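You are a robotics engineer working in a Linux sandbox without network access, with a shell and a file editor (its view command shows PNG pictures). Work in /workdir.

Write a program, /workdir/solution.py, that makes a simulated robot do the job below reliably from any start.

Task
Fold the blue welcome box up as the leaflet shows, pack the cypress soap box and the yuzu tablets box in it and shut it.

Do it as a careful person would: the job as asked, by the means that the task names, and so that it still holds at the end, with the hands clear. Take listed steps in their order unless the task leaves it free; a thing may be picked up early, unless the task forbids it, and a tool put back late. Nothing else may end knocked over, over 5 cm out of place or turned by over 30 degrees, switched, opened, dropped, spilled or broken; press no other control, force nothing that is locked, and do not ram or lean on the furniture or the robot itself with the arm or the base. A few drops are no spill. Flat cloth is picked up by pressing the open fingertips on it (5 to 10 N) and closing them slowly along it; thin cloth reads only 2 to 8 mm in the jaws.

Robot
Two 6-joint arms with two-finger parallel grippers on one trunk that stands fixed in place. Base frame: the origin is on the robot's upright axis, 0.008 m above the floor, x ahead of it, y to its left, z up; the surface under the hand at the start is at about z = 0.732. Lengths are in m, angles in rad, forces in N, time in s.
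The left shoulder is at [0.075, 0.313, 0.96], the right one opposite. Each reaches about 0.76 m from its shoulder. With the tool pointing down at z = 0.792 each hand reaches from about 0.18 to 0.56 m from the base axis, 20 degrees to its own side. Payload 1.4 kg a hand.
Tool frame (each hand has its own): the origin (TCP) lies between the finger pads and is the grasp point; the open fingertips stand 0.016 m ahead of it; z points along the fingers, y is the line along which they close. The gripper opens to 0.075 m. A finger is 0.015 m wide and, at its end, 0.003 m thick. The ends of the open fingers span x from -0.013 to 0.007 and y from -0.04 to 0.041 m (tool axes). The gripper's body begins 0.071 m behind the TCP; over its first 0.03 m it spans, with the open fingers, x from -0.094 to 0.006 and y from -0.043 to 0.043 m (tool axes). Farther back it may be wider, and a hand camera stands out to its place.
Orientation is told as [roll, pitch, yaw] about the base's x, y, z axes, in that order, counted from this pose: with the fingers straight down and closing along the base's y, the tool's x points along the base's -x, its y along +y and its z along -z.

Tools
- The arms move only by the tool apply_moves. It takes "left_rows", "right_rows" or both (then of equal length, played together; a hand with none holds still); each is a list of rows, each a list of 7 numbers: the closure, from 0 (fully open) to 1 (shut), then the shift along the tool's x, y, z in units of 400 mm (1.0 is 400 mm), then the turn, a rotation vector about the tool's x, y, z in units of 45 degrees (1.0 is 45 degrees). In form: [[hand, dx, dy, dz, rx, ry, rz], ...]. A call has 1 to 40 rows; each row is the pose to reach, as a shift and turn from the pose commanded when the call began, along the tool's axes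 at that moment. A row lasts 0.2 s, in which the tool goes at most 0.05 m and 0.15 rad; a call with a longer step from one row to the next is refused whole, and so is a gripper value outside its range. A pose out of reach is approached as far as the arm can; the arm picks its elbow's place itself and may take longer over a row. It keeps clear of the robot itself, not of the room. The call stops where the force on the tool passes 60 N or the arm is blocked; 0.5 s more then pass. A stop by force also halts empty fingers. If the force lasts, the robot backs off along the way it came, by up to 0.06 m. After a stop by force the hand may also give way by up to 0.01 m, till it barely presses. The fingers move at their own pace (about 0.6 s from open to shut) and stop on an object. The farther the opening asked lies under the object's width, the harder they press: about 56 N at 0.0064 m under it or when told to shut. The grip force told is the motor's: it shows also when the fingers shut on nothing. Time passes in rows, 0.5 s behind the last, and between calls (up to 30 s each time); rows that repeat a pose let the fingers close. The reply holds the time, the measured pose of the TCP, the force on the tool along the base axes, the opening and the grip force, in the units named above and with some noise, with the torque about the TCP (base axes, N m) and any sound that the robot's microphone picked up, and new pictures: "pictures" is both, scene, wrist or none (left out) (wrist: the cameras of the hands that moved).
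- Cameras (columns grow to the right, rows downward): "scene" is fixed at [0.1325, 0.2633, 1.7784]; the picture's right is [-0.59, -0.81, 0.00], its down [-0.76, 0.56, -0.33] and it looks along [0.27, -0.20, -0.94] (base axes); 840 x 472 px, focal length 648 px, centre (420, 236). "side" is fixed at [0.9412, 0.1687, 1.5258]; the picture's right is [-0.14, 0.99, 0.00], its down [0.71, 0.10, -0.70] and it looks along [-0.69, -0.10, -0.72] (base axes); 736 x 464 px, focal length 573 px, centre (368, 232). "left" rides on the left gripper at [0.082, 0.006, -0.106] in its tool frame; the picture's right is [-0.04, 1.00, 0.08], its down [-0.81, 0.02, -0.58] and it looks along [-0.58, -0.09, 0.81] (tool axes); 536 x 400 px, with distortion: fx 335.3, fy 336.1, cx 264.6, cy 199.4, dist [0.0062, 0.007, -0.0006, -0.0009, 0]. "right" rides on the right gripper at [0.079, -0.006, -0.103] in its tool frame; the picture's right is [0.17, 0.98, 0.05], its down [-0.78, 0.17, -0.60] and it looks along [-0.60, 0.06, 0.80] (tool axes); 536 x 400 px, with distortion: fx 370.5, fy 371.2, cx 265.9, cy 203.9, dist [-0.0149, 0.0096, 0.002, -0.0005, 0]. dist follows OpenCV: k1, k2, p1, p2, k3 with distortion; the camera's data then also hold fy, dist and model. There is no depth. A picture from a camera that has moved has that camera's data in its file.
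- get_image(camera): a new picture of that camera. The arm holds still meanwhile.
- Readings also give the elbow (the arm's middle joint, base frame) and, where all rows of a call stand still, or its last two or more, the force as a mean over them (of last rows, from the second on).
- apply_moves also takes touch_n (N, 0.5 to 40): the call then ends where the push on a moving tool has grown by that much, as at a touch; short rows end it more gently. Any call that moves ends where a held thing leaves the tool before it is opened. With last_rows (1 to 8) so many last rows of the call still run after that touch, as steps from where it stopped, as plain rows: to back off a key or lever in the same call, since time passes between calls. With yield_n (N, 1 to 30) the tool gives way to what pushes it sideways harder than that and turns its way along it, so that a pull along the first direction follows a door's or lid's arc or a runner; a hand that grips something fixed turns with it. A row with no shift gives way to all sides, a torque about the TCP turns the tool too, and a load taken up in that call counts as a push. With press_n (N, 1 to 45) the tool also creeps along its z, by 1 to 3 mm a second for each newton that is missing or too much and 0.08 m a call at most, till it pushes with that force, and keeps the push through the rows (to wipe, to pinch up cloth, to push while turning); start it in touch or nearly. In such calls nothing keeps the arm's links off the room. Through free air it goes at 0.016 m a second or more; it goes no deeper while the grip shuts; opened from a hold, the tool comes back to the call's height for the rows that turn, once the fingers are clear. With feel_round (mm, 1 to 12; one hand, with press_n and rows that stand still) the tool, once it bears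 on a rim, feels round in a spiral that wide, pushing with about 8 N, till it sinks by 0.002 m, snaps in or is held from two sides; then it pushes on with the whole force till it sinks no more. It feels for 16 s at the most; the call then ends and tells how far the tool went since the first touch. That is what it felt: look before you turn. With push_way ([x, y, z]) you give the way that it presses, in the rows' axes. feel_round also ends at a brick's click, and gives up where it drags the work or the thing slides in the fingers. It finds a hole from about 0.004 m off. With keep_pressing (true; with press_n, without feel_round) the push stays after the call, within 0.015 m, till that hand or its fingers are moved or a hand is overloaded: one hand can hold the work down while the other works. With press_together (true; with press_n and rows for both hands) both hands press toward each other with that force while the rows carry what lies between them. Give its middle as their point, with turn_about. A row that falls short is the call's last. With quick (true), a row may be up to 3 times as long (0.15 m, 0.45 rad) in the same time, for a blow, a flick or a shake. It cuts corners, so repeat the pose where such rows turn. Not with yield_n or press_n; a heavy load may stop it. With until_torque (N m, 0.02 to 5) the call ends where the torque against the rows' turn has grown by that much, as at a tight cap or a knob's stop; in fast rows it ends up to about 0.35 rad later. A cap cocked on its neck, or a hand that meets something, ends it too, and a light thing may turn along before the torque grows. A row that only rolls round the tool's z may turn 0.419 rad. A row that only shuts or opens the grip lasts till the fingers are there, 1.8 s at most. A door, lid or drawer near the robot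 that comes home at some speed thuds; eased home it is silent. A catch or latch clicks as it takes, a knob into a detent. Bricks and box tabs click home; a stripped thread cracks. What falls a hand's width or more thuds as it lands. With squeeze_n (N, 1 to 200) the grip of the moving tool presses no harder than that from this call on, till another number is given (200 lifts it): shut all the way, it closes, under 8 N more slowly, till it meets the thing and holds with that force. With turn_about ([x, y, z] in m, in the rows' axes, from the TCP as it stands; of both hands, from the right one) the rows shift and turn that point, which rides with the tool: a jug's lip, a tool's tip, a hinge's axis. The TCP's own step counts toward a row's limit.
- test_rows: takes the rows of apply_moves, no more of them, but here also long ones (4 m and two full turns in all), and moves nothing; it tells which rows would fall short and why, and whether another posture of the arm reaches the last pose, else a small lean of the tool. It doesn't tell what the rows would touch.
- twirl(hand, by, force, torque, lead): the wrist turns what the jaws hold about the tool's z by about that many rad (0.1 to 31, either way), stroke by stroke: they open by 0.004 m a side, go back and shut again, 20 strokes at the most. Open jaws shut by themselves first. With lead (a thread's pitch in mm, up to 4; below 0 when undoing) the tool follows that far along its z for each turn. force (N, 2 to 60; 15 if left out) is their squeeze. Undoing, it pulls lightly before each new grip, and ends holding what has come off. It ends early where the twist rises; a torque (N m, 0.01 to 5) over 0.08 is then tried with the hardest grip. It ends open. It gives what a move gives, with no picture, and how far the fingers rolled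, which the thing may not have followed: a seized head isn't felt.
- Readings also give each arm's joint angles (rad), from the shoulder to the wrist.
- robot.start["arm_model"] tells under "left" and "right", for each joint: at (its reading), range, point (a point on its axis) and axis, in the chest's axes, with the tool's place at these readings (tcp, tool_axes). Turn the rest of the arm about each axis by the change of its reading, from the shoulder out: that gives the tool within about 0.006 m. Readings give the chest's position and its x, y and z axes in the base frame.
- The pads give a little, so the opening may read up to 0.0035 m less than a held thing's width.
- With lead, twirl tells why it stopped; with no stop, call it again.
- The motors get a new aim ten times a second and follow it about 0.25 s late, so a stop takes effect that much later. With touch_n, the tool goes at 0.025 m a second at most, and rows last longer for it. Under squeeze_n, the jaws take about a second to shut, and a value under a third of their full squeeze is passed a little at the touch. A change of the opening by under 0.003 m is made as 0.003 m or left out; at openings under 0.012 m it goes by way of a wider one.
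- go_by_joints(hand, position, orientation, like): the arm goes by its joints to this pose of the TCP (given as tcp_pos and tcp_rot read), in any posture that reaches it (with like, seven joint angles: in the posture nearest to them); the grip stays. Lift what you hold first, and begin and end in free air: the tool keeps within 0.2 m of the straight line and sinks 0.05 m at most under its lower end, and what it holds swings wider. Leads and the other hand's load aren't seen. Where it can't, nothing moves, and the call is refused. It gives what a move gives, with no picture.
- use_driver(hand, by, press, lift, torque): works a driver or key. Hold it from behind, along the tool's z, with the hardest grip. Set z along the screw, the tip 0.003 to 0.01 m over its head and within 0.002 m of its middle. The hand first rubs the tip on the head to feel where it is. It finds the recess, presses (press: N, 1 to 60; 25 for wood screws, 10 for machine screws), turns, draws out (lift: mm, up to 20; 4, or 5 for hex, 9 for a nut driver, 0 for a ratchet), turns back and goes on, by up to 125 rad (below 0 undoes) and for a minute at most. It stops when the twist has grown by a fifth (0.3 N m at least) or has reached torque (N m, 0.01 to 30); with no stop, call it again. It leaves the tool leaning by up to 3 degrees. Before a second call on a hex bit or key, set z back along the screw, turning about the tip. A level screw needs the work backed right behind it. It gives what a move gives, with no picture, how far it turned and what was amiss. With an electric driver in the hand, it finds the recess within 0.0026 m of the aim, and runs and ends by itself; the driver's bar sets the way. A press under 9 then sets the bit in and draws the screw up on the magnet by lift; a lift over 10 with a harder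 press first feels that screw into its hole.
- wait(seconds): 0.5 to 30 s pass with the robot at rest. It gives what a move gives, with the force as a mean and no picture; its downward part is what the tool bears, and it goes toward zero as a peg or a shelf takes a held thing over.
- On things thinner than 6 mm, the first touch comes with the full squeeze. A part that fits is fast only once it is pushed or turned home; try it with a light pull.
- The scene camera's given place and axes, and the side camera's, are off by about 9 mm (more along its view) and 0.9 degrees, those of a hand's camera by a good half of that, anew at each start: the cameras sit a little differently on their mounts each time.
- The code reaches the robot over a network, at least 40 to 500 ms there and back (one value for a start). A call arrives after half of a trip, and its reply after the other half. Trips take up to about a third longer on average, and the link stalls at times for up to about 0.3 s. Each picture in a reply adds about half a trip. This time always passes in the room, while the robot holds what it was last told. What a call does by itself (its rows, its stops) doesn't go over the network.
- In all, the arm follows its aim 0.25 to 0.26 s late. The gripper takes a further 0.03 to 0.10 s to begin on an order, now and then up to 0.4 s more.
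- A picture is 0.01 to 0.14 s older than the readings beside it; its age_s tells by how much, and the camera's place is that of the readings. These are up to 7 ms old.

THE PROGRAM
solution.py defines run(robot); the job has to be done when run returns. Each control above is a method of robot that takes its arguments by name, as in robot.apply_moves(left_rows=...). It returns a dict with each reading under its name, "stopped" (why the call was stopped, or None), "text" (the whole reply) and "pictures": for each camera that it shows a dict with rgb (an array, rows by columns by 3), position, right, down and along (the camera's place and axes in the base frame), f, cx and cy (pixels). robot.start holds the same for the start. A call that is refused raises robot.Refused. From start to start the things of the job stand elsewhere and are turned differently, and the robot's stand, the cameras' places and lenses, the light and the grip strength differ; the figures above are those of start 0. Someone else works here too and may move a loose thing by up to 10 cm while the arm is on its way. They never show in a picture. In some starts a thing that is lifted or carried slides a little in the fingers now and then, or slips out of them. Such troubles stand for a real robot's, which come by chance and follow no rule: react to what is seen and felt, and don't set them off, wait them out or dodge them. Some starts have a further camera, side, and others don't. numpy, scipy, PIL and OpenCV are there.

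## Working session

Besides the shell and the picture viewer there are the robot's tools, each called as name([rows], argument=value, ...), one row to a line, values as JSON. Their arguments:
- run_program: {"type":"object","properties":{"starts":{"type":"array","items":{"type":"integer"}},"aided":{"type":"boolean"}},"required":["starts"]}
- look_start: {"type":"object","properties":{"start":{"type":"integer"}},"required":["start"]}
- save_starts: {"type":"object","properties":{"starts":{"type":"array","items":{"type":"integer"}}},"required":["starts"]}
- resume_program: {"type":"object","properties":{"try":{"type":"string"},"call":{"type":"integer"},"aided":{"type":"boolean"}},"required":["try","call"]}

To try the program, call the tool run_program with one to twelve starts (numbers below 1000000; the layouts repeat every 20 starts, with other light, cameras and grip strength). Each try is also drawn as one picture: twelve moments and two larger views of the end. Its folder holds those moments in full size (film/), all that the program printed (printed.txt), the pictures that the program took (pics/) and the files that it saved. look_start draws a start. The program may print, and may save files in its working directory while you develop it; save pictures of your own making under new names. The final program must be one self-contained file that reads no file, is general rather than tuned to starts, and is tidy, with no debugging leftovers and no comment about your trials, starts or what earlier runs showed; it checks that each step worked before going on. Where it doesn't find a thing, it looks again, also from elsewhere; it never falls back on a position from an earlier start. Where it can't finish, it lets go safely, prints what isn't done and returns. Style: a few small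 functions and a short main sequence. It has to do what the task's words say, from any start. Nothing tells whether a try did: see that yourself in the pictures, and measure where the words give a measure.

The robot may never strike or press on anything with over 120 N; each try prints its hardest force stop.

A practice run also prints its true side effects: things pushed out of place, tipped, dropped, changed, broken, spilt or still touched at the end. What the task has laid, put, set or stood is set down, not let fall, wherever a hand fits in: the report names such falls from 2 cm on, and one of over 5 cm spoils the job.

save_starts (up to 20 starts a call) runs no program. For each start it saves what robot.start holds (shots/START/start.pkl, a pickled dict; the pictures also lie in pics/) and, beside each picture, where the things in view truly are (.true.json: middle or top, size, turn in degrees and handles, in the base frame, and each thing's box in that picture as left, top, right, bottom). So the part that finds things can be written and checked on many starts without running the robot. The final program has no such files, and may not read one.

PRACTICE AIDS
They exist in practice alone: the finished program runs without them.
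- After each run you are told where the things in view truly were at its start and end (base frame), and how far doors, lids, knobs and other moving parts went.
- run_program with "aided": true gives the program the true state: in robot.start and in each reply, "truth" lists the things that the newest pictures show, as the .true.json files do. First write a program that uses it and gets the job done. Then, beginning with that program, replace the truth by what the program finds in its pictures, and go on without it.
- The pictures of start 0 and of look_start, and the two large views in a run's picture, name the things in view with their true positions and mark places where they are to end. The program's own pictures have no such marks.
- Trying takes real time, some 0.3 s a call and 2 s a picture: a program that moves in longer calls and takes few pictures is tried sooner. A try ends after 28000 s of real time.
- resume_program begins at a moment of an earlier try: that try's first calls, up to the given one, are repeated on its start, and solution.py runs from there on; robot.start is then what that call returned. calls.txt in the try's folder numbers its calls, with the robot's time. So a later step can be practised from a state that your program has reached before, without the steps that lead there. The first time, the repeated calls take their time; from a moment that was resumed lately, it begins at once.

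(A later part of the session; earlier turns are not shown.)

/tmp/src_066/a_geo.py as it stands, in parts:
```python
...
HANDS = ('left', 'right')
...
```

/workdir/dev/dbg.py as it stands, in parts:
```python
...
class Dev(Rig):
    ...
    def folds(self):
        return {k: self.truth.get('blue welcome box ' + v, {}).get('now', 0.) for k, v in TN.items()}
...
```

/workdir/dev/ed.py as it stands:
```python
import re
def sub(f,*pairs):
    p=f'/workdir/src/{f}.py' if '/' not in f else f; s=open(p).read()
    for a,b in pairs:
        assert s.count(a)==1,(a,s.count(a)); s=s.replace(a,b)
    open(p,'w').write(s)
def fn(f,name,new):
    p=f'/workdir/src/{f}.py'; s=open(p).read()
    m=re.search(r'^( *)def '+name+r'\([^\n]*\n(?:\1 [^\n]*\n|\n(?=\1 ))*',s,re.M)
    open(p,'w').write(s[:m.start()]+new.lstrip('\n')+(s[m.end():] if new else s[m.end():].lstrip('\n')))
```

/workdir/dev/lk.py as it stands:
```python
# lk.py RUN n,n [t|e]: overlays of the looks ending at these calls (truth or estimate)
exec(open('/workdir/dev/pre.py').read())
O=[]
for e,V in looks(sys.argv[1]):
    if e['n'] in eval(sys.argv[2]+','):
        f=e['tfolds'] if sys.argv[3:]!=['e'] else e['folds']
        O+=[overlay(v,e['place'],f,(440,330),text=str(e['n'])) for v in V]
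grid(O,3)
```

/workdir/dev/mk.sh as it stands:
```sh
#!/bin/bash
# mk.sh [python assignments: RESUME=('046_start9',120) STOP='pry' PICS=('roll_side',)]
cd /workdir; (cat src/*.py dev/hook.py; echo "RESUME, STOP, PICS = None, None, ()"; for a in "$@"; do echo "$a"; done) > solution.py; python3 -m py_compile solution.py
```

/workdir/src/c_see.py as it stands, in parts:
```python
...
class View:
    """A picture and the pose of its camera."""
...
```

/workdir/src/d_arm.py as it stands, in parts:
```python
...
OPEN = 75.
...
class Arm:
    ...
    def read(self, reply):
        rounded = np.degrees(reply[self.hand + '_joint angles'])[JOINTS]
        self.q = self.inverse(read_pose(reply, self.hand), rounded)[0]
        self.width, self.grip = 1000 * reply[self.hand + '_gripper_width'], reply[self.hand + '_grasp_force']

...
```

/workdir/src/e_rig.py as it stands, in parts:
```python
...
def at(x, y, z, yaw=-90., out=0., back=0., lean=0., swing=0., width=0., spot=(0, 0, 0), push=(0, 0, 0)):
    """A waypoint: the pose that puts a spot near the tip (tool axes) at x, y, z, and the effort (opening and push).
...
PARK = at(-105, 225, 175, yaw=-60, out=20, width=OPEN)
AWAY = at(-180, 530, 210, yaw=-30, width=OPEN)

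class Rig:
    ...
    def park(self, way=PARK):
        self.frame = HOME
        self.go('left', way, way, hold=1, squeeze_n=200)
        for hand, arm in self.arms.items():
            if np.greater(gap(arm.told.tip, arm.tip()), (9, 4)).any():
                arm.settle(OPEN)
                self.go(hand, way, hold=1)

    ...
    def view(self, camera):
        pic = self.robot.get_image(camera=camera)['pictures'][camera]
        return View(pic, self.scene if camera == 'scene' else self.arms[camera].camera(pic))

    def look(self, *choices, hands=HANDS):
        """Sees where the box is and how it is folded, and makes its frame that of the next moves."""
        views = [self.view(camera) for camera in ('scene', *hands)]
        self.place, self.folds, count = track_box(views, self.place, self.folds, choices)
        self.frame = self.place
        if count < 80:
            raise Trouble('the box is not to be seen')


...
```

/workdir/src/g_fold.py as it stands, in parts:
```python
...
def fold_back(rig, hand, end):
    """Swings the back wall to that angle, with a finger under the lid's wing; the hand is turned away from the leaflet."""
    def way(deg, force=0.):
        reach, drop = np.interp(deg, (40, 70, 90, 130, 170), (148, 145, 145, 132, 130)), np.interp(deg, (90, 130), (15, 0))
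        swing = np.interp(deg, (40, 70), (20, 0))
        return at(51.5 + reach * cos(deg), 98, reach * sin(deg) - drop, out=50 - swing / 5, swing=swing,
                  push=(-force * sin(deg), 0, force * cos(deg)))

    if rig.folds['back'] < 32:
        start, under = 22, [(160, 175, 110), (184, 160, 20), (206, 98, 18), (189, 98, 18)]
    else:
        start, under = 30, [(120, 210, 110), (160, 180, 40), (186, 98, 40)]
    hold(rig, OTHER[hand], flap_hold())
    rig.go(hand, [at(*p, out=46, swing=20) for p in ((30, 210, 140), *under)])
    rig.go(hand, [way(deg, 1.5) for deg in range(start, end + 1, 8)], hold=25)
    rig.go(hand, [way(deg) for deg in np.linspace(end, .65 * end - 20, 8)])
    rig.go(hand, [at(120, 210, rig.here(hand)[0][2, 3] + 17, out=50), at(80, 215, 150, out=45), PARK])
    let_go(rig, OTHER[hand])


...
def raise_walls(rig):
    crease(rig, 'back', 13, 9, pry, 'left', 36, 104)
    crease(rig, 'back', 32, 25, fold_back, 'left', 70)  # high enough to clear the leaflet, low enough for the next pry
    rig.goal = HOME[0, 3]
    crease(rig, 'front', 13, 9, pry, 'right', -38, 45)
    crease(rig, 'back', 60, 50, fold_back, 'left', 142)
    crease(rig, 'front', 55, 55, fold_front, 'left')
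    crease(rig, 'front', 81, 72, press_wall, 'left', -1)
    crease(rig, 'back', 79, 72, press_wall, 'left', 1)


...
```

```bash
cd /workdir && awk '$2>=121' runs/091*/trace.txt | cut -c3-120
```

```text
121   look 263,13,-3 e0,-1,0 back18-0
121 fold_back left 70
122 hold+3 || r 3,163,20 e3,-2,2
123 ! hold+4 right hand : row 6 (row 6: the arm would meet the robot's body; short by 0.011 m and 0.035 rad)
123 hold+4 || r 1,168,7 e1,3,-1
124 fold_back+13 || l 201,101,22 e12,3,4
125 fold_back+14 back=59 lid=9 lw=6|| l 113,98,122 e12,0,1
126 fold_back+15 back=27 lid=0 lw=1|| l 185,101,50 e0,3,2
127 fold_back+16 |box -3,1,2| l -104,224,177 e1,-1,2
128 let_go+1 || r -3,214,116 e-3,-1,-1
129 park+2 || l -108,225,175 e-3,0,0 r -106,225,174 e-1,0,-1
132   look 260,15,-2 e-1,1,0 back27+0
132 fold_back left 70
133 hold+3 || r 2,162,20 e2,-3,2
134 ! hold+4 right hand : row 6 (row 6: the arm would meet the robot's body; short by 0.012 m and 0.035 rad)
134 hold+4 || r 0,165,7 e0,0,0
135 fold_back+13 || l 202,101,22 e13,3,4
136 fold_back+14 back=65 lid=7 lw=5|| l 106,97,124 e5,-1,3
137 fold_back+15 back=26 lid=-0 lw=-1|| l 190,100,50 e4,2,1
138 fold_back+16 || l -105,227,176 e0,2,1
139 let_go+1 || r 0,215,117 e0,0,0
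140 park+2 || l -107,225,175 e-2,0,0 r -104,225,177 e1,0,2
143   look 258,16,-1 e-1,1,0 back27+0
143 fold_back left 70
144 hold+3 || r 5,165,20 e5,0,1
145 ! hold+4 right hand : row 6 (row 6: the arm would meet the robot's body; short by 0.009 m and 0.035 rad)
145 hold+4 || r 0,168,6 e0,3,-1
146 fold_back+13 back=28|| l 201,101,23 e12,3,5
147 fold_back+14 back=66 lid=6 lw=4|| l 106,95,121 e5,-3,0
148 fold_back+15 back=29 lid=0 lw=0|| l 189,98,52 e4,0,3
149 fold_back+16 || l -104,224,177 e1,-1,2
150 let_go+1 || r 0,216,117 e0,1,-1
151 park+2 || l -108,223,174 e-3,-2,-1 r -104,225,174 e1,0,-1
154   look 258,17,-1 e-1,0,0 back29+0
154 fold_back left 70
155 hold+3 || r 0,165,21 e0,0,3
156 ! hold+4 right hand : row 6 (row 6: the arm would meet the robot's body; short by 0.012 m and 0.035 rad)
156 hold+4 || r -2,168,7 e-2,3,-1
157 fold_back+13 || l 200,99,23 e11,1,5
158 fold_back+14 back=66 lid=6 lw=4|| l 107,94,124 e5,-4,3
159 fold_back+15 back=27 lid=-1 lw=-1|| l 189,99,50 e4,1,2
160 fold_back+16 |box -3,1,1| l -104,223,174 e1,-2,-1
161 let_go+1 |box -3,1,1| r -2,212,118 e-2,-3,0
162 park+2 |box -3,1,1| l -108,224,174 e-3,-1,-1 r -106,224,176 e-1,-1,1
165   look 255,18,0 e0,0,0 back28-0
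165 slide 
166 slide+22 || l -85,88,9.0 e0,0,2 r -87,52,8.9 e-1,-1,2
167 slide+23 || l -85,88,7.6 e0,1,1 r -87,53,6.9 e-2,0,0
168 slide+26 || l -79,87,10.2 e0,-1,4 r -80,51,8.1 e-1,-1,2
169 slide+26 || l -77,87,8.1 e-4,0,3 r -74,51,7.9 e0,-1,2
170 slide+26 |box 6,-1,1| l -72,87,8.1 e-7,-1,2 r -69,51,7.9 e-3,-1,2
171 slide+26 |box 15,-2,1| l -61,86,8.3 e-4,-2,2 r -58,52,8.5 e-1,0,3
172 slide+26 floor=2|box 24,0,0| l -49,86,9.1 e0,-1,3 r -49,51,9.0 e0,-1,4
173 slide+26 floor=29 back=29|box 34,0,-1| l -41,86,8.5 e0,-2,2 r -41,51,8.6 e-1,-1,4
174 slide+26 |box 39,0,-2| l -33,85,8.8 e0,-2,2 r -32,51,7.8 e1,-1,4
175 slide+26 |box 43,1,-3| l -27,84,8.4 e-3,-3,2 r -24,52,8.0 e0,-1,4
176 slide+26 |box 49,2,-5| l -19,84,8.2 e-3,-4,2 r -17,51,8.0 e-1,-1,4
177 slide+26 |box 56,3,-5| l -11,84,8.1 e-3,-3,1 r -9,51,8.2 e-1,-1,5
178 slide+26 |box 63,3,-5| l -1,85,8.4 e-2,-3,1 r -1,50,8.1 e-1,-2,5
179 slide+26 |box 67,2,-4| l 7,85,8.9 e-1,-2,1 r 7,50,7.7 e-2,-2,5
180 slide+26 |box 68,2,-4| l 17,86,8.1 e0,-2,1 r 16,52,8.4 e-1,0,5
181 slide+26 |box 69,2,-3| l 25,86,8.9 e0,-2,1 r 23,51,7.8 e-2,-1,5
182 slide+26 |box 69,2,-3| l 33,86,8.0 e0,-1,1 r 31,51,7.8 e-2,-1,5
183 slide+26 |box 69,2,-3| l 41,86,8.4 e-1,-2,0 r 41,51,8.2 e0,-1,5
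184 slide+26 |box 70,2,-3| l 49,86,9.0 e0,-2,1 r 49,51,8.1 e-1,-2,6
185 slide+26 |box 70,2,-3| l 57,87,9.1 e-1,-1,1 r 56,50,8.6 e-1,-2,6
186 slide+28 |box 70,2,-3| l 48,112,82.8 e-4,-3,-4 r 50,77,87.7 e-1,-2,1
187 park+2 |box 70,2,-3| l -104,222,176 e1,-3,1 r -104,223,178 e1,-2,3
190   look 318,19,-3 e-6,-1,0 floor29+0 back29-1
190 slide 
191 slide+22 floor=23|box 7,1,0| l -111,218,4.3 e0,2,2 r -131,171,4.7 e1,-1,2
192 slide+23 |box 7,1,0| l -111,219,3.6 e0,3,1 r -131,172,3.5 e1,0,1
193 slide+26 floor=21|box 8,1,1| l -109,217,4.0 e-4,1,1 r -128,171,4.2 e-1,-1,2
194 slide+26 floor=19|box 14,0,0| l -101,216,4.6 e-2,1,2 r -122,172,4.3 e-1,-1,2
195 slide+26 floor=17|box 17,0,1| l -100,216,3.8 e-6,1,1 r -113,172,5.0 e0,0,2
196 slide+26 floor=15|box 22,0,1| l -93,214,3.9 e-5,-1,0 r -105,172,4.5 e0,-1,2
197 slide+26 floor=13|box 30,-1,1| l -84,214,4.9 e-2,-1,1 r -97,172,5.3 e0,-1,3
198 slide+26 floor=11|box 34,0,1| l -78,214,4.8 e-1,-1,1 r -90,172,4.8 e-1,-2,3
199 slide+26 floor=0|box 33,0,2| l -72,214,5.2 e0,0,2 r -81,172,5.3 e0,-2,4
200 slide+26 |box 38,-1,2| l -69,213,3.9 e-3,-1,1 r -76,173,4.4 e-2,-1,3
201 slide+26 |box 45,0,2| l -63,212,4.2 e-2,-2,0 r -69,173,4.6 e-3,-1,4
202 slide+26 |box 50,-1,2| l -57,212,4.6 e-2,-1,1 r -64,173,4.7 e-6,-2,4
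203 slide+26 |box 57,-1,2| l -51,212,4.3 e-2,-2,0 r -55,173,4.2 e-5,-2,4
204 slide+26 |box 65,0,3| l -46,211,5.6 e-2,-2,1 r -45,172,4.8 e-3,-3,4
205 slide+28 |box 65,0,3| l -52,238,81.0 e-2,-1,-2 r -50,199,85.3 e-2,-4,3
206 park+2 |box 65,0,3| l -105,225,173 e0,0,-2 r -106,225,177 e-1,0,2
209   look 382,15,0 e-1,0,0 floor0-0 back29-1
209 pry right -38 45
210 pry+7 || r -76,41,15 e-1,-4,4
211 pry+8 || r -84,50,-5 e-8,5,-7
212 pry+9 || r -83,50,-5 e-10,5,-7 w66
213 pry+10 front=13|| r -66,47,6 e0,2,-17
214 pry+11 || r -88,48,15 e-15,3,-1
215 pry+12 || r -77,44,110 e-1,-1,0
216 park+2 || l -105,225,173 e0,0,-2 r -102,226,178 e3,1,3
219   look 382,14,1 e0,0,0 front13-1 back29-2
219 pry right -38 45
220 pry+7 || r -75,45,14 e1,0,3
221 pry+8 || r -81,50,-5 e-6,5,-7
222 pry+9 |box -3,1,0| r -82,51,-5 e-8,6,-7 w67
223 pry+10 front=53|box -3,0,0| r -79,48,16 e-13,3,-7 w52
224 pry+11 front=26|box -3,0,0| r -89,48,15 e-16,3,-1
225 pry+12 || r -75,44,110 e0,-1,0
226 park+2 || l -105,225,173 e0,0,-2 r -104,226,174 e1,1,-1
229   look 379,14,1 e0,0,0 front26-0 back29-1
229 fold_back left 142
230 hold+3 || r 4,165,23 e4,0,5
231 hold+4 || r -7,170,1 e-7,5,-6
232 fold_back+13 || l 202,98,25 e13,0,7
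233 fold_back+14 lid=10 lbe=-4 lw=8 rbe=-4|| l -46,97,82 e6,-1,1
234 fold_back+14 || l -46,97,82 e6,-1,1
235 fold_back+15 back=78 lid=1 lbe=-1 lw=2 rbe=-1|| l 95,98,126 e-1,0,2
236 fold_back+16 || l -103,223,175 e2,-2,0
237 let_go+1 || r -2,214,117 e-2,-1,-1
238 park+2 || l -106,225,175 e-1,0,0 r -103,222,177 e2,-3,2
241   look 380,15,1 e-1,0,0 back78-1
241 STOP
```

```bash
cd /workdir && python3 - <<'EOF'
exec(open('dev/ed.py').read())
sub('g_fold',("'back', 32, 25, fold_back, 'left', 70","'back', 32, 25, fold_back, 'left', 94"),("np.linspace(end, .65 * end - 20, 8)","np.linspace(end, .8 * end - 42, 8)"))
EOF
dev/mk.sh "RESUME=('081_start53',106)" "STOP='fold_front'"
```

```text
(no output)
```

resume_program(try="081_start53", call=106, aided=true)

```text
start 53: the program ran to its end; ended at 457 s after 125 calls; force stops 0; side effects: none; picture: runs/092_start53/film.png
truly, at the start (base frame, m): blue welcome box middle [0.252, -0.098, 0.747], turned -104.0 degrees; cypress soap box middle [0.363, -0.357, 0.754], turned 154.0 degrees; blue welcome box inside top [0.256, -0.099, 0.748], turned -104.0 degrees; yuzu tablets box middle [0.539, 0.209, 0.754], turned -139.0 degrees; blue welcome box right back ear middle [0.302, -0.226, 0.747], turned to 0.0 degrees (shut 90.0, open 0.0); blue welcome box right lid wing middle [0.382, -0.236, 0.747], turned to 0.0 degrees (shut 90.0, open 0.0); blue welcome box right outer wall middle [0.223, -0.217, 0.747], turned to -0.0 degrees (shut 90.0, open 0.0); blue welcome box right wall top middle [0.215, -0.248, 0.747], turned to -0.0 degrees (shut 90.0, open 0.0); blue welcome box back wall middle [0.33, -0.117, 0.747], turned to -0.0 degrees (shut 90.0, open 0.0); blue welcome box right inner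 wall middle [0.207, -0.279, 0.747], turned to -0.0 degrees (shut 90.0, open 0.0); blue welcome box lid middle [0.407, -0.136, 0.747], turned to -0.0 degrees (shut 90.0, open 0.0); blue welcome box tuck flap middle [0.48, -0.154, 0.747], turned to -0.0 degrees (shut 90.0, open 0.0); blue welcome box right front ear middle [0.148, -0.188, 0.747], turned to -0.0 degrees (shut 90.0, open 0.0); blue welcome box front wall middle [0.174, -0.079, 0.747], turned to 0.0 degrees (shut 90.0, open 0.0); blue welcome box left lid wing middle [0.432, -0.036, 0.747], turned to 0.0 degrees (shut 90.0, open 0.0); blue welcome box left back ear middle [0.356, -0.008, 0.747], turned to 0.0 degrees (shut 90.0, open 0.0)
truly, at the end (base frame, m): blue welcome box middle [0.391, -0.036, 0.747], turned -89.0 degrees; cypress soap box middle [0.363, -0.357, 0.754], turned 154.0 degrees; blue welcome box inside top [0.395, -0.036, 0.748], turned -89.0 degrees; yuzu tablets box middle [0.554, 0.231, 0.754], turned -180.0 degrees; blue welcome box right front ear middle [0.316, -0.15, 0.759], turned to 1.2 degrees (shut 90.0, open 0.0); blue welcome box right inner wall middle [0.394, -0.222, 0.747], turned to 0.3 degrees (shut 90.0, open 0.0); blue welcome box right wall top middle [0.394, -0.191, 0.747], turned to -0.2 degrees (shut 90.0, open 0.0); blue welcome box right lid wing middle [0.469, -0.138, 0.852], turned to -0.0 degrees (shut 90.0, open 0.0); blue welcome box left inner wall middle [0.387, 0.15, 0.747], turned to 0.0 degrees (shut 90.0, open 0.0); blue welcome box right outer wall middle [0.393, -0.159, 0.747], turned to -0.1 degrees (shut 90.0, open 0.0); blue welcome box left front ear middle [0.312, 0.075, 0.758], turned to 0.5 degrees (shut 90.0, open 0.0); blue welcome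 box left wall top middle [0.388, 0.119, 0.747], turned to 0.1 degrees (shut 90.0, open 0.0); blue welcome box right back ear middle [0.451, -0.147, 0.773], turned to -1.4 degrees (shut 90.0, open 0.0); blue welcome box left lid wing middle [0.464, 0.068, 0.852], turned to 1.5 degrees (shut 90.0, open 0.0); blue welcome box left outer wall middle [0.388, 0.086, 0.747], turned to 0.1 degrees (shut 90.0, open 0.0); blue welcome box front wall middle [0.313, -0.038, 0.759], turned to 24.9 degrees (shut 90.0, open 0.0)
truly, parts that move: blue welcome box right back ear turns from 90 (shut) to 0 (open) degrees: 0 at the start, -1.4 to 0 on the way, -1.4 at the end; blue welcome box right lid wing turns from 90 (shut) to 0 (open) degrees: 0 at the start, 0 to 0 on the way, -0 at the end; blue welcome box right outer wall turns from 90 (shut) to 0 (open) degrees: -0 at the start, -0.3 to 0.1 on the way, -0.1 at the end; blue welcome box right wall top turns from 90 (shut) to 0 (open) degrees: -0 at the start, -0.3 to -0 on the way, -0.2 at the end; blue welcome box back wall turns from 90 (shut) to 0 (open) degrees: -0 at the start, -0 to 84.3 on the way, 76.4 at the end; blue welcome box right inner wall turns from 90 (shut) to 0 (open) degrees: -0 at the start, -0 to 0.5 on the way, 0.3 at the end; blue welcome box lid turns from 90 (shut) to 0 (open) degrees: -0 at the start, -0.2 to 9.8 on the way, 1.3 at the end; blue welcome box tuck flap turns from 90 (shut) to 0 (open) degrees: -0 at the start, -0.1 to -0 on the way, -0.1 at the end
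STOP 462 s
```

```bash
cd /workdir && grep -v "slide+2[238]\|park\|hold+3\|let_go\|slide+26 |" runs/092*/trace.txt | cut -c3-120
```

```text
106 pry left 36 104
107 pry+7 || l 74,104,12 e0,0,1
108 pry+8 || l 68,107,-6 e-5,3,-8
109 pry+9 || l 68,107,-6 e-3,3,-8 w70
110 pry+10 back=34 lbe=7|box -28,29,-4| l 51,129,10 e-13,25,-12 w51
111 pry+11 floor=15 back=15 lbe=2|box -26,29,-4| l 65,128,10 e-6,24,-6
112 pry+12 floor=5 lbe=0|box -27,26,-3| l 72,104,110 e-1,0,0
116   look 245,23,-4 e-1,0,-1 floor14-0 back14-0
116 slide 
130   look 268,12,-3 e-1,0,0 back14-0
130 fold_back left 94
132 ! hold+4 right hand : row 7 (row 7: the arm would meet the robot's body; short by 0.006 m and 0.017 rad)
132 hold+4 |box 3,4,-1| r -3,168,5 e-3,2,-2
133 fold_back+13 |box 2,4,0| l 200,103,23 e11,5,5
134 fold_back+14 back=84 lid=9 lw=5|box -5,5,1| l 49,100,130 e8,2,0
135 fold_back+15 back=43 lid=1 lw=1|box -5,5,1| l 174,98,65 e-1,0,-1
136 fold_back+16 |box -4,5,1| l -104,225,175 e1,0,0
141   look 264,19,-2 e0,1,0 floor0+0 back43+0
141 slide 
158 slide+26 back=41|box 108,2,2| l 42,88,7.1 e1,-1,1 r 41,49,6.7 e0,-1,2
165   look 387,18,0 e1,0,0 back41-0
165 pry right -38 45
166 pry+7 || r -75,42,12 e1,-3,2
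167 pry+8 || r -83,47,-9 e-7,2,-10
168 pry+9 |box -4,-1,0| r -83,48,-9 e-10,3,-10 w70
169 pry+10 front=6|box -9,-15,0| r -59,55,3 e7,10,-19
170 pry+11 |box -38,-39,-1| r -115,78,17 e-42,33,1
171 pry+12 back=39|box -1,-15,-1| r -76,45,109 e0,0,-1
175   look 387,3,-2 e0,0,-1 front6-0 back39-1
175 pry right -38 45
176 pry+7 || r -75,41,11 e0,-4,1
177 pry+8 || r -83,45,-8 e-7,0,-10
178 pry+9 |box -3,-1,1| r -83,46,-9 e-10,1,-10 w70
179 pry+10 front=11|box -17,-25,0| r -75,64,3 e-9,19,-19
180 pry+11 |box -27,-41,-1| r -112,79,16 e-39,34,1
181 pry+12 |box 11,-16,-1| r -75,45,108 e1,0,-2
185   look 398,-13,-4 e0,0,-1 front11+0 back39-0
185 slide 
198   look 382,-17,1 e0,-1,0 back39-0 tuck-0-5
198 pry right -38 45
199 pry+7 || r -75,45,12 e0,0,2
200 pry+8 || r -82,48,-7 e-6,3,-9
201 pry+9 || r -83,49,-7 e-9,4,-8 w65
202 pry+10 front=52|box -4,-18,-1| r -77,62,15 e-11,17,-8 w52
203 pry+11 front=25|box -11,-27,-3| r -98,68,15 e-25,23,-1
204 pry+12 |box 10,-11,-3| r -76,45,109 e0,0,-1
208   look 392,-28,-3 e1,-1,-1 front25-0 back39-1 tuck-0-5
208 slide 
220   look 382,-31,1 e0,0,0 back39-0 tuck-0-5
220 fold_back left 142
222 hold+4 || r -6,168,0 e-6,3,-7
223 fold_back+13 || l 187,101,43 e1,3,3
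224 fold_back+14 lid=10 lbe=-2 lw=7|| l -47,95,83 e5,-3,2
225 fold_back+15 back=76 lid=1 lw=2|| l 97,97,122 e0,-1,0
226 fold_back+16 || l -104,226,174 e1,1,-1
231   look 383,-29,1 e0,0,0 back76-0
231 STOP
```

```bash
cd /workdir; cat dev/tl.py; grep "^0 " runs/081_start58/trace.txt | sed -n '/fold_front/,$p' | cut -c3-130; python3 dev/lk.py 081_start58 157,173 t
```

```text
# tl.py RUN..: re-run the tracker on logged looks, print those that are off
exec(open('/workdir/dev/pre.py').read())
from multiprocessing import Pool
def one(run):
    o=[]; E=[]; t=time.time()
    N0=min([int(l.split()[1]) for l in open(f'/workdir/runs/{run}/trace.txt') if l.startswith('0') and ' put_in' in l]+[9999])
    for e,V in looks(run):
        if e['tbox'] is None: continue
        names={k for c in e['choices'] for d in c for k in d}; T=e['tfolds']
        f0={k:v if k in names or abs(v-T[k])<15 else T[k] for k,v in e['before'][1].items()}
        if e['n']>N0: f0.update({k:v for k,v in TRAY.items() if 'wing' not in k})
        if e['choices'] and len(e['choices'][-1][0])==1:
            k=list(e['choices'][-1][0])[0]; f0[k]=83 if 'ear' in k else 91 if 'wing' in k else 18 if f0[k]<13 and T[k]<40 else 62 if f0[k]<55 else 85
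        p,f,n=track_box(V,e['before'][0],f0,e['choices']); d=xyw(inv(e['tbox'])@p); E.append([*abs(d),n])
        bad=[f'{short(k)}{T[k]:.0f}{v-T[k]:+.0f}' for k,v in f.items() if abs(v-T[k])>(15 if k.endswith(('top','inner')) else 4 if k in names else 8)]
        if bad or abs(d).max()>2.5: o.append(f"{e['n']}:e{ints(d)} {' '.join(bad)}")
    return f"{run} n={len(E)} mean {np.mean(E,0)} min {np.min(E,0)[3]} {(time.time()-t)/len(E):.1f}s "+' | '.join(o) if E else run
R=sorted(os.path.basename(d) for a in sys.argv[1:] for d in glob.glob(f'/workdir/runs/{a}*'))
with Pool(2) as p: print('\n'.join(p.map(one,R)))
140 fold_front left
157   look 375,-17,-1 e-1,0,0 front85-14 back77-1 lfe-6+4 lbe-1-0 rfe-6+6 rbe-1+0
157 press_wall left -1
173   look 376,-17,-1 e-1,0,0 front89-18 back77-1 lfe-17+15 lbe-1-0 rfe-17+16 rbe-1+1
173 press_wall left -1
189   look 376,-17,-1 e0,0,0 front89-18 back77-1 lfe-17+15 lbe-1-0 rfe-17+16 rbe-1+1
189 press_wall left -1
205   look 376,-17,-1 e0,0,0 front90-19 back77-1 lfe-20+18 lbe-1-0 rfe-20+18 rbe-1+1
205 press_wall left -1
221   look 377,-17,-1 e-1,0,0 front90-19 back77-1 lfe-20+18 lbe-1-0 rfe-20+19 rbe-1+1
221 FAILED the front flap stays at only 71 degrees
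```

View /workdir/v/m.png

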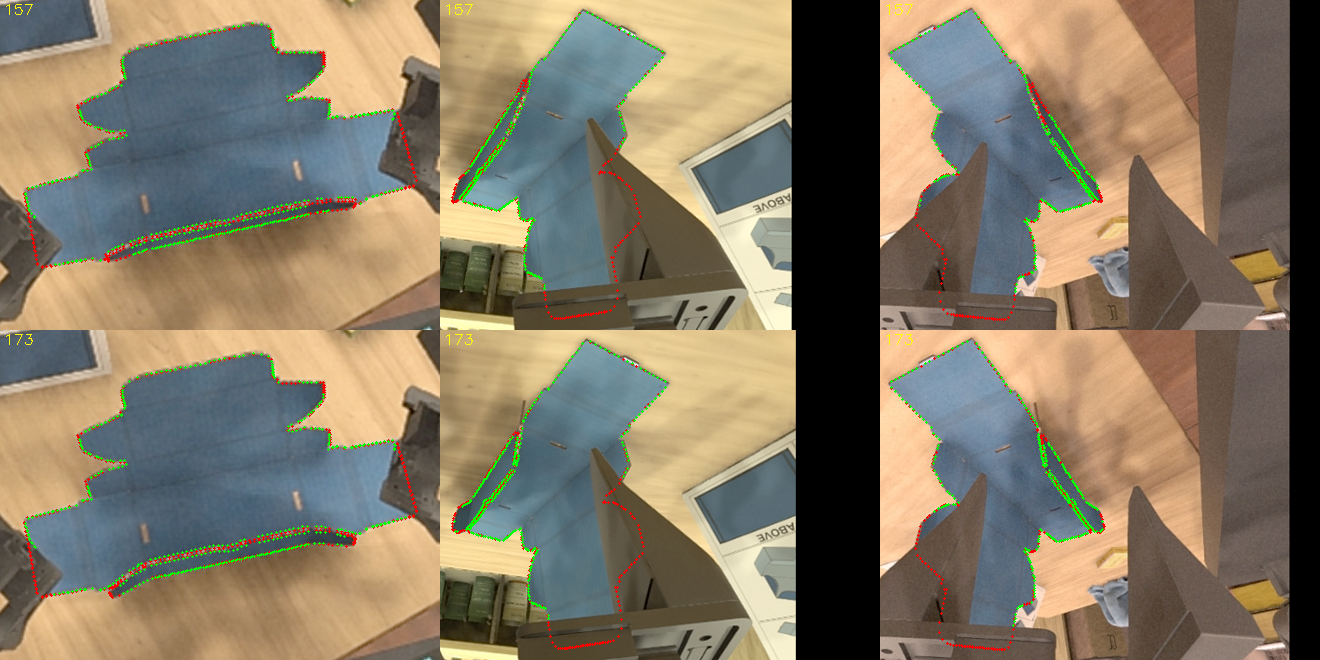

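```bash
cd /workdir && python3 - <<'EOF'
exec(open('dev/ed.py').read())
sub('e_rig',("""AWAY = at(""","""ABREAST = at(10, 215, 175, yaw=-105, out=20, width=OPEN)
AWAY = at("""),
("""        views = [self.view(camera) for camera in ('scene', *hands)]
""","""        views = [self.view(camera) for camera in ('scene', *hands)]
        if self.folds['front'] > 45 and any('front' in choice[0] for choice in choices):
            self.park(ABREAST)  # only from here does the rim of an upright front wall stand out against the table
            views += [self.view(hand) for hand in HANDS]
            self.park()
"""))
EOF
grep -n "def looks" -A8 dev/pre.py; dev/mk.sh "RESUME=('081_start58',140)" "STOP='roll_side'"
```

```text
32:def looks(run):
33-    L=load(run)['log']
34-    for i,e in enumerate(L):
35-        if e['kind']=='look': yield e,[View(p['pic'],p['camera']) for p in L[i-1-len(e['hands']):i]]
```

resume_program(try="081_start58", call=140, aided=true)

```text
start 58: the program ran to its end; ended at 504 s after 97 calls; force stops 0; side effects: none; picture: runs/093_start58/film.png
truly, at the start (base frame, m): blue welcome box middle [0.359, -0.02, 0.742], turned -105.0 degrees; cypress soap box middle [0.588, -0.226, 0.75], turned 120.0 degrees; blue welcome box inside top [0.363, -0.021, 0.744], turned -105.0 degrees; yuzu tablets box middle [0.354, 0.377, 0.749], turned 50.0 degrees; blue welcome box left front ear middle [0.312, 0.109, 0.742], turned to -0.0 degrees (shut 90.0, open 0.0); blue welcome box left outer wall middle [0.391, 0.099, 0.742], turned to -0.0 degrees (shut 90.0, open 0.0); blue welcome box left wall top middle [0.4, 0.13, 0.742], turned to -0.0 degrees (shut 90.0, open 0.0); blue welcome box left inner wall middle [0.408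, 0.16, 0.742], turned to -0.0 degrees (shut 90.0, open 0.0); blue welcome box front wall middle [0.282, 0.001, 0.742], turned to 0.0 degrees (shut 90.0, open 0.0); blue welcome box left back ear middle [0.465, 0.068, 0.742], turned to 0.0 degrees (shut 90.0, open 0.0); blue welcome box back wall middle [0.437, -0.04, 0.742], turned to -0.0 degrees (shut 90.0, open 0.0); blue welcome box right front ear middle [0.254, -0.108, 0.742], turned to -0.0 degrees (shut 90.0, open 0.0); blue welcome box left lid wing middle [0.54, 0.039, 0.742], turned to 0.0 degrees (shut 90.0, open 0.0); blue welcome box right outer wall middle [0.328, -0.138, 0.742], turned to -0.0 degrees (shut 90.0, open 0.0); blue welcome box lid middle [0.513, -0.061, 0.742], turned to -0.0 degrees (shut 90.0, open 0.0); blue welcome box right back ear middle [0.407, -0.149, 0.742], turned to 0.0 degrees (shut 90.0, open 0.0)
truly, at the end (base frame, m): blue welcome box middle [0.375, -0.005, 0.742], turned -92.0 degrees; cypress soap box middle [0.588, -0.226, 0.75], turned 120.0 degrees; blue welcome box inside top [0.379, -0.005, 0.744], turned -92.0 degrees; yuzu tablets box middle [0.354, 0.377, 0.749], turned 50.0 degrees; blue welcome box right front ear middle [0.335, -0.094, 0.775], turned to 86.9 degrees (shut 90.0, open 0.0); blue welcome box right inner wall middle [0.368, -0.191, 0.742], turned to 0.5 degrees (shut 90.0, open 0.0); blue welcome box right wall top middle [0.37, -0.159, 0.742], turned to -0.5 degrees (shut 90.0, open 0.0); blue welcome box right lid wing middle [0.448, -0.11, 0.848], turned to 0.0 degrees (shut 90.0, open 0.0); blue welcome box left inner wall middle [0.381, 0.182, 0.742], turned to -0.0 degrees (shut 90.0, open 0.0); blue welcome box right outer wall middle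 [0.371, -0.127, 0.742], turned to 0.1 degrees (shut 90.0, open 0.0); blue welcome box left front ear middle [0.341, 0.088, 0.775], turned to 86.2 degrees (shut 90.0, open 0.0); blue welcome box left wall top middle [0.38, 0.15, 0.742], turned to 0.0 degrees (shut 90.0, open 0.0); blue welcome box right back ear middle [0.407, -0.097, 0.774], turned to 85.9 degrees (shut 90.0, open 0.0); blue welcome box left lid wing middle [0.454, 0.096, 0.848], turned to 1.4 degrees (shut 90.0, open 0.0); blue welcome box left outer wall middle [0.379, 0.118, 0.742], turned to 0.0 degrees (shut 90.0, open 0.0); blue welcome box left back ear middle [0.414, 0.087, 0.774], turned to 83.5 degrees (shut 90.0, open 0.0)
truly, parts that move: blue welcome box left front ear turns from 90 (shut) to 0 (open) degrees: -0 at the start, -23.5 to 150.3 on the way, 86.2 at the end; blue welcome box left outer wall turns from 90 (shut) to 0 (open) degrees: -0 at the start, -0 to 0.7 on the way, 0 at the end; blue welcome box left wall top turns from 90 (shut) to 0 (open) degrees: -0 at the start, -0 to 0.5 on the way, 0 at the end; blue welcome box left inner wall turns from 90 (shut) to 0 (open) degrees: -0 at the start, -0 to 0.1 on the way, -0 at the end; blue welcome box front wall turns from 90 (shut) to 0 (open) degrees: 0 at the start, 0 to 146.7 on the way, 75.7 at the end; blue welcome box left back ear turns from 90 (shut) to 0 (open) degrees: 0 at the start, -23 to 145.9 on the way, 83.5 at the end; blue welcome box back wall turns from 90 (shut) to 0 (open) degrees: -0 at the start, -0 to 146.1 on the way, 77 at the end; blue welcome box right front ear turns from 90 (shut) to 0 (open) degrees: -0 at the start, -23.5 to 151.5 on the way, 86.9 at the end
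STOP 519 s
```

```bash
cd /workdir && grep "^0 " runs/093*/trace.txt | cut -c3-140
```

```text
140 fold_front left
161   look 375,-17,-1 e0,0,0 front86-0 back77-0 lfe-9+0 lbe-1+1 rfe-9-0 rbe-1-0
161 press_wall left 1
181   look 375,-17,-1 e0,0,0 front86-0 back86+0 lfe-9+0 lbe-9+0 rfe-9-0 rbe-9-0
181 fold_ear left back
195   look 375,-18,-1 e0,0,0 front78-0 back77-0 lfe-9-1 lbe84+1 rfe-9+0 rbe-9+0
195 fold_ear left front
209   look 375,-17,-1 e-1,-1,0 front78-0 back77-0 lfe86-3 lbe84+0 rfe-9+0 rbe-9-0
209 fold_ear right back
223   look 375,-17,-1 e-1,0,0 front76+0 back77+1 lfe86-1 lbe84+1 rfe-9-1 rbe86+0
223 fold_ear right front
237   look 375,-17,-1 e-1,0,0 front76+0 back77+1 lfe86-1 lbe84+0 rfe87-1 rbe86+0
237 STOP
```

```bash
cd /workdir && python3 - <<'EOF'
s=open('dev/pre.py').read()
s=s.replace("""        if e['kind']=='look': yield e,[View(p['pic'],p['camera']) for p in L[i-1-len(e['hands']):i]]""","""        if e['kind']=='look':
            j=max(k for k in range(i) if L[k].get('cam')=='scene')
            yield e,[View(p['pic'],p['camera']) for p in L[j:i] if p['kind']=='pic']""")
open('dev/pre.py','w').write(s)
EOF
cat src/*.py > keep/sol_094.py; dev/mk.sh
```

```text
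(no output)
```

run_program(starts=[41,44,47,48,49,55,56,59,60,65,66,72], aided=true)

```text
start 41: the program ran to its end; ended at 1016 s after 522 calls; force stops 0; side effects: none; picture: runs/094_start41/film.png
truly, at the start (base frame, m): blue welcome box middle [0.379, -0.088, 0.733], turned -105.0 degrees; cypress soap box middle [0.518, -0.433, 0.742], turned 79.0 degrees; blue welcome box inside top [0.382, -0.089, 0.735], turned -105.0 degrees; yuzu tablets box middle [0.606, 0.207, 0.741], turned -7.0 degrees; blue welcome box right inner wall middle [0.33, -0.267, 0.733], turned to -0.0 degrees (shut 90.0, open 0.0); blue welcome box right wall top middle [0.338, -0.237, 0.733], turned to -0.0 degrees (shut 90.0, open 0.0); blue pyjama top middle [0.74, 0.499, 0.766], its own corners (two of the hem, then the upper outer ends) [[0.758, 0.399, 0.735], [0.774, 0.49, 0.733], [0.821, 0.557, 0.736], [0.641, 0.479, 0.733]], the middle of its top edge [0.713, 0.599, 0.743], 23% lying open; blue welcome box left inner wall middle [0.427, 0.092, 0.733], turned to -0.0 degrees (shut 90.0, open 0.0); blue welcome box right outer wall middle [0.346, -0.206, 0.733], turned to -0.0 degrees (shut 90.0, open 0.0); blue welcome box right back ear middle [0.425, -0.217, 0.733], turned to 0.0 degrees (shut 90.0, open 0.0)
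truly, at the end (base frame, m): blue welcome box middle [0.387, -0.004, 0.733], turned -91.0 degrees; cypress soap box middle [0.402, -0.005, 0.745], turned 90.0 degrees; blue welcome box inside top [0.391, -0.004, 0.735], turned -91.0 degrees; yuzu tablets box middle [0.406, -0.005, 0.763], turned -91.0 degrees; blue welcome box right wall top middle [0.386, -0.094, 0.791], turned to 91.7 degrees (shut 90.0, open 0.0); blue welcome box left wall top middle [0.389, 0.086, 0.791], turned to 92.0 degrees (shut 90.0, open 0.0); blue welcome box right front ear middle [0.356, -0.094, 0.761], turned to 89.4 degrees (shut 90.0, open 0.0); blue welcome box left front ear middle [0.359, 0.087, 0.761], turned to 89.4 degrees (shut 90.0, open 0.0); blue welcome box right outer wall middle [0.386, -0.098, 0.763], turned to 89.5 degrees (shut 90.0, open 0.0); blue welcome box left outer wall middle [0.389, 0.089, 0.763], turned to 89.5 degrees (shut 90.0, open 0.0); blue welcome box right inner wall middle [0.386, -0.09, 0.763], turned to 87.6 degrees (shut 90.0, open 0.0); blue welcome box right lid wing middle [0.387, -0.085, 0.768], turned to 91.6 degrees (shut 90.0, open 0.0); blue welcome box left inner wall middle [0.388, 0.082, 0.763], turned to 87.3 degrees (shut 90.0, open 0.0); blue welcome box left lid wing middle [0.389, 0.078, 0.768], turned to 90.8 degrees (shut 90.0, open 0.0); blue welcome box right back ear middle [0.414, -0.095, 0.761], turned to 89.5 degrees (shut 90.0, open 0.0); blue welcome box left back ear middle [0.417, 0.086, 0.761], turned to 89.4 degrees (shut 90.0, open 0.0)
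truly, parts that move: blue welcome box right inner wall turns from 90 (shut) to 0 (open) degrees: -0 at the start, -0 to 111 on the way, 87.6 at the end; blue welcome box right wall top turns from 90 (shut) to 0 (open) degrees: -0 at the start, -0.5 to 95 on the way, 91.7 at the end; blue welcome box left inner wall turns from 90 (shut) to 0 (open) degrees: -0 at the start, -0 to 110.9 on the way, 87.3 at the end; blue welcome box right outer wall turns from 90 (shut) to 0 (open) degrees: -0 at the start, -0.2 to 90.4 on the way, 89.5 at the end; blue welcome box right back ear turns from 90 (shut) to 0 (open) degrees: 0 at the start, -16.4 to 149.5 on the way, 89.5 at the end; blue welcome box right front ear turns from 90 (shut) to 0 (open) degrees: -0 at the start, -18.8 to 149.4 on the way, 89.4 at the end; blue welcome box left front ear turns from 90 (shut) to 0 (open) degrees: -0 at the start, -18.8 to 150.7 on the way, 89.4 at the end; blue welcome box left outer wall turns from 90 (shut) to 0 (open) degrees: -0 at the start, -0 to 90.4 on the way, 89.5 at the end
DONE 1591 s

start 44: the program ran to its end; ended at 1054 s after 515 calls; force stops 0; side effects: none; picture: runs/094_start44/film.png
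truly, at the start (base frame, m): blue welcome box middle [0.308, -0.063, 0.748], turned -111.0 degrees; cypress soap box middle [0.447, -0.425, 0.757], turned -121.0 degrees; blue welcome box inside top [0.312, -0.065, 0.75], turned -111.0 degrees; yuzu tablets box middle [0.563, 0.277, 0.754], turned -95.0 degrees; blue welcome box right inner wall middle [0.242, -0.238, 0.748], turned to -0.0 degrees (shut 90.0, open 0.0); blue welcome box right wall top middle [0.253, -0.208, 0.748], turned to -0.0 degrees (shut 90.0, open 0.0); blue welcome box right back ear middle [0.342, -0.196, 0.748], turned to 0.0 degrees (shut 90.0, open 0.0); blue welcome box right outer wall middle [0.265, -0.178, 0.748], turned to -0.0 degrees (shut 90.0, open 0.0); blue welcome box left inner wall middle [0.373, 0.111, 0.748], turned to -0.0 degrees (shut 90.0, open 0.0); blue welcome box right lid wing middle [0.421, -0.216, 0.748], turned to 0.0 degrees (shut 90.0, open 0.0); blue welcome box right front ear middle [0.194, -0.141, 0.748], turned to -0.0 degrees (shut 90.0, open 0.0); blue welcome box left wall top middle [0.362, 0.082, 0.748], turned to -0.0 degrees (shut 90.0, open 0.0); blue welcome box left front ear middle [0.273, 0.07, 0.748], turned to -0.0 degrees (shut 90.0, open 0.0); blue welcome box left outer wall middle [0.351, 0.051, 0.748], turned to -0.0 degrees (shut 90.0, open 0.0)
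truly, at the end (base frame, m): blue welcome box middle [0.382, -0.015, 0.748], turned -88.0 degrees; cypress soap box middle [0.395, -0.016, 0.76], turned -87.0 degrees; blue welcome box inside top [0.386, -0.015, 0.75], turned -88.0 degrees; yuzu tablets box middle [0.393, -0.014, 0.777], turned 93.0 degrees; blue welcome box right wall top middle [0.385, -0.105, 0.806], turned to 91.9 degrees (shut 90.0, open 0.0); blue welcome box right front ear middle [0.356, -0.106, 0.776], turned to 89.4 degrees (shut 90.0, open 0.0); blue welcome box left wall top middle [0.378, 0.075, 0.806], turned to 92.1 degrees (shut 90.0, open 0.0); blue welcome box right outer wall middle [0.385, -0.108, 0.778], turned to 89.5 degrees (shut 90.0, open 0.0); blue welcome box left front ear middle [0.349, 0.074, 0.776], turned to 89.4 degrees (shut 90.0, open 0.0); blue welcome box right lid wing middle [0.386, -0.096, 0.783], turned to 91.5 degrees (shut 90.0, open 0.0); blue welcome box right inner wall middle [0.385, -0.101, 0.778], turned to 87.4 degrees (shut 90.0, open 0.0); blue welcome box left outer wall middle [0.378, 0.079, 0.778], turned to 89.5 degrees (shut 90.0, open 0.0); blue welcome box left inner wall middle [0.378, 0.071, 0.778], turned to 87.2 degrees (shut 90.0, open 0.0); blue welcome box left lid wing middle [0.379, 0.066, 0.783], turned to 92.1 degrees (shut 90.0, open 0.0); blue welcome box right back ear middle [0.414, -0.104, 0.776], turned to 89.5 degrees (shut 90.0, open 0.0); blue welcome box left back ear middle [0.406, 0.076, 0.776], turned to 89.4 degrees (shut 90.0, open 0.0)
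truly, parts that move: blue welcome box right inner wall turns from 90 (shut) to 0 (open) degrees: -0 at the start, -0 to 111.3 on the way, 87.4 at the end; blue welcome box right wall top turns from 90 (shut) to 0 (open) degrees: -0 at the start, -0.4 to 93 on the way, 91.9 at the end; blue welcome box right back ear turns from 90 (shut) to 0 (open) degrees: 0 at the start, -13.1 to 148.9 on the way, 89.5 at the end; blue welcome box right outer wall turns from 90 (shut) to 0 (open) degrees: -0 at the start, -1.6 to 90.4 on the way, 89.5 at the end; blue welcome box left inner wall turns from 90 (shut) to 0 (open) degrees: -0 at the start, -0 to 111 on the way, 87.2 at the end; blue welcome box right lid wing turns from 90 (shut) to 0 (open) degrees: 0 at the start, 0 to 158.9 on the way, 91.5 at the end; blue welcome box right front ear turns from 90 (shut) to 0 (open) degrees: -0 at the start, -21.8 to 148.8 on the way, 89.4 at the end; blue welcome box left wall top turns from 90 (shut) to 0 (open) degrees: -0 at the start, -0 to 99.5 on the way, 92.1 at the end
DONE 1609 s

start 47: the program ran to its end; ended at 1136 s after 547 calls; force stops 0; side effects: none; picture: runs/094_start47/film.png
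truly, at the start (base frame, m): blue welcome box middle [0.351, -0.049, 0.735], turned -125.0 degrees; cypress soap box middle [0.482, -0.322, 0.743], turned -16.0 degrees; blue welcome box inside top [0.354, -0.051, 0.736], turned -125.0 degrees; yuzu tablets box middle [0.415, 0.289, 0.741], turned -123.0 degrees; blue welcome box left front ear middle [0.35, 0.089, 0.735], turned to -0.0 degrees (shut 90.0, open 0.0); blue welcome box front wall middle [0.285, -0.003, 0.735], turned to 0.0 degrees (shut 90.0, open 0.0); blue welcome box left outer wall middle [0.421, 0.052, 0.735], turned to -0.0 degrees (shut 90.0, open 0.0); blue welcome box left wall top middle [0.439, 0.078, 0.735], turned to -0.0 degrees (shut 90.0, open 0.0); blue welcome box left inner wall middle [0.457, 0.104, 0.735], turned to -0.0 degrees (shut 90.0, open 0.0); blue welcome box left back ear middle [0.48, -0.002, 0.735], turned to 0.0 degrees (shut 90.0, open 0.0); blue welcome box back wall middle [0.417, -0.095, 0.735], turned to -0.0 degrees (shut 90.0, open 0.0); blue welcome box right front ear middle [0.221, -0.095, 0.735], turned to -0.0 degrees (shut 90.0, open 0.0); blue welcome box right outer wall middle [0.28, -0.149, 0.735], turned to -0.0 degrees (shut 90.0, open 0.0); blue welcome box left lid wing middle [0.541, -0.056, 0.735], turned to 0.0 degrees (shut 90.0, open 0.0); blue welcome box right wall top middle [0.262, -0.176, 0.735], turned to -0.0 degrees (shut 90.0, open 0.0); blue welcome box right back ear middle [0.351, -0.186, 0.735], turned to 0.0 degrees (shut 90.0, open 0.0)
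truly, at the end (base frame, m): blue welcome box middle [0.382, 0.006, 0.735], turned -92.0 degrees; cypress soap box middle [0.394, 0.006, 0.746], turned 89.0 degrees; blue welcome box inside top [0.386, 0.006, 0.736], turned -92.0 degrees; yuzu tablets box middle [0.395, 0.004, 0.763], turned 89.0 degrees; blue welcome box left wall top middle [0.385, 0.097, 0.792], turned to 92.9 degrees (shut 90.0, open 0.0); blue welcome box right wall top middle [0.38, -0.084, 0.793], turned to 92.0 degrees (shut 90.0, open 0.0); blue welcome box left front ear middle [0.355, 0.097, 0.762], turned to 89.4 degrees (shut 90.0, open 0.0); blue welcome box left outer wall middle [0.385, 0.1, 0.764], turned to 89.5 degrees (shut 90.0, open 0.0); blue welcome box right outer wall middle [0.38, -0.087, 0.764], turned to 89.5 degrees (shut 90.0, open 0.0); blue welcome box left lid wing middle [0.386, 0.088, 0.769], turned to 90.4 degrees (shut 90.0, open 0.0); blue welcome box left inner wall middle [0.385, 0.093, 0.764], turned to 86.4 degrees (shut 90.0, open 0.0); blue welcome box right inner wall middle [0.38, -0.08, 0.764], turned to 87.3 degrees (shut 90.0, open 0.0); blue welcome box right lid wing middle [0.381, -0.075, 0.769], turned to 90.6 degrees (shut 90.0, open 0.0); blue welcome box left back ear middle [0.413, 0.096, 0.762], turned to 89.5 degrees (shut 90.0, open 0.0); blue welcome box front wall middle [0.331, 0.008, 0.763], turned to 89.3 degrees (shut 90.0, open 0.0); blue welcome box tuck flap middle [0.334, 0.008, 0.762], turned to 88.1 degrees (shut 90.0, open 0.0)
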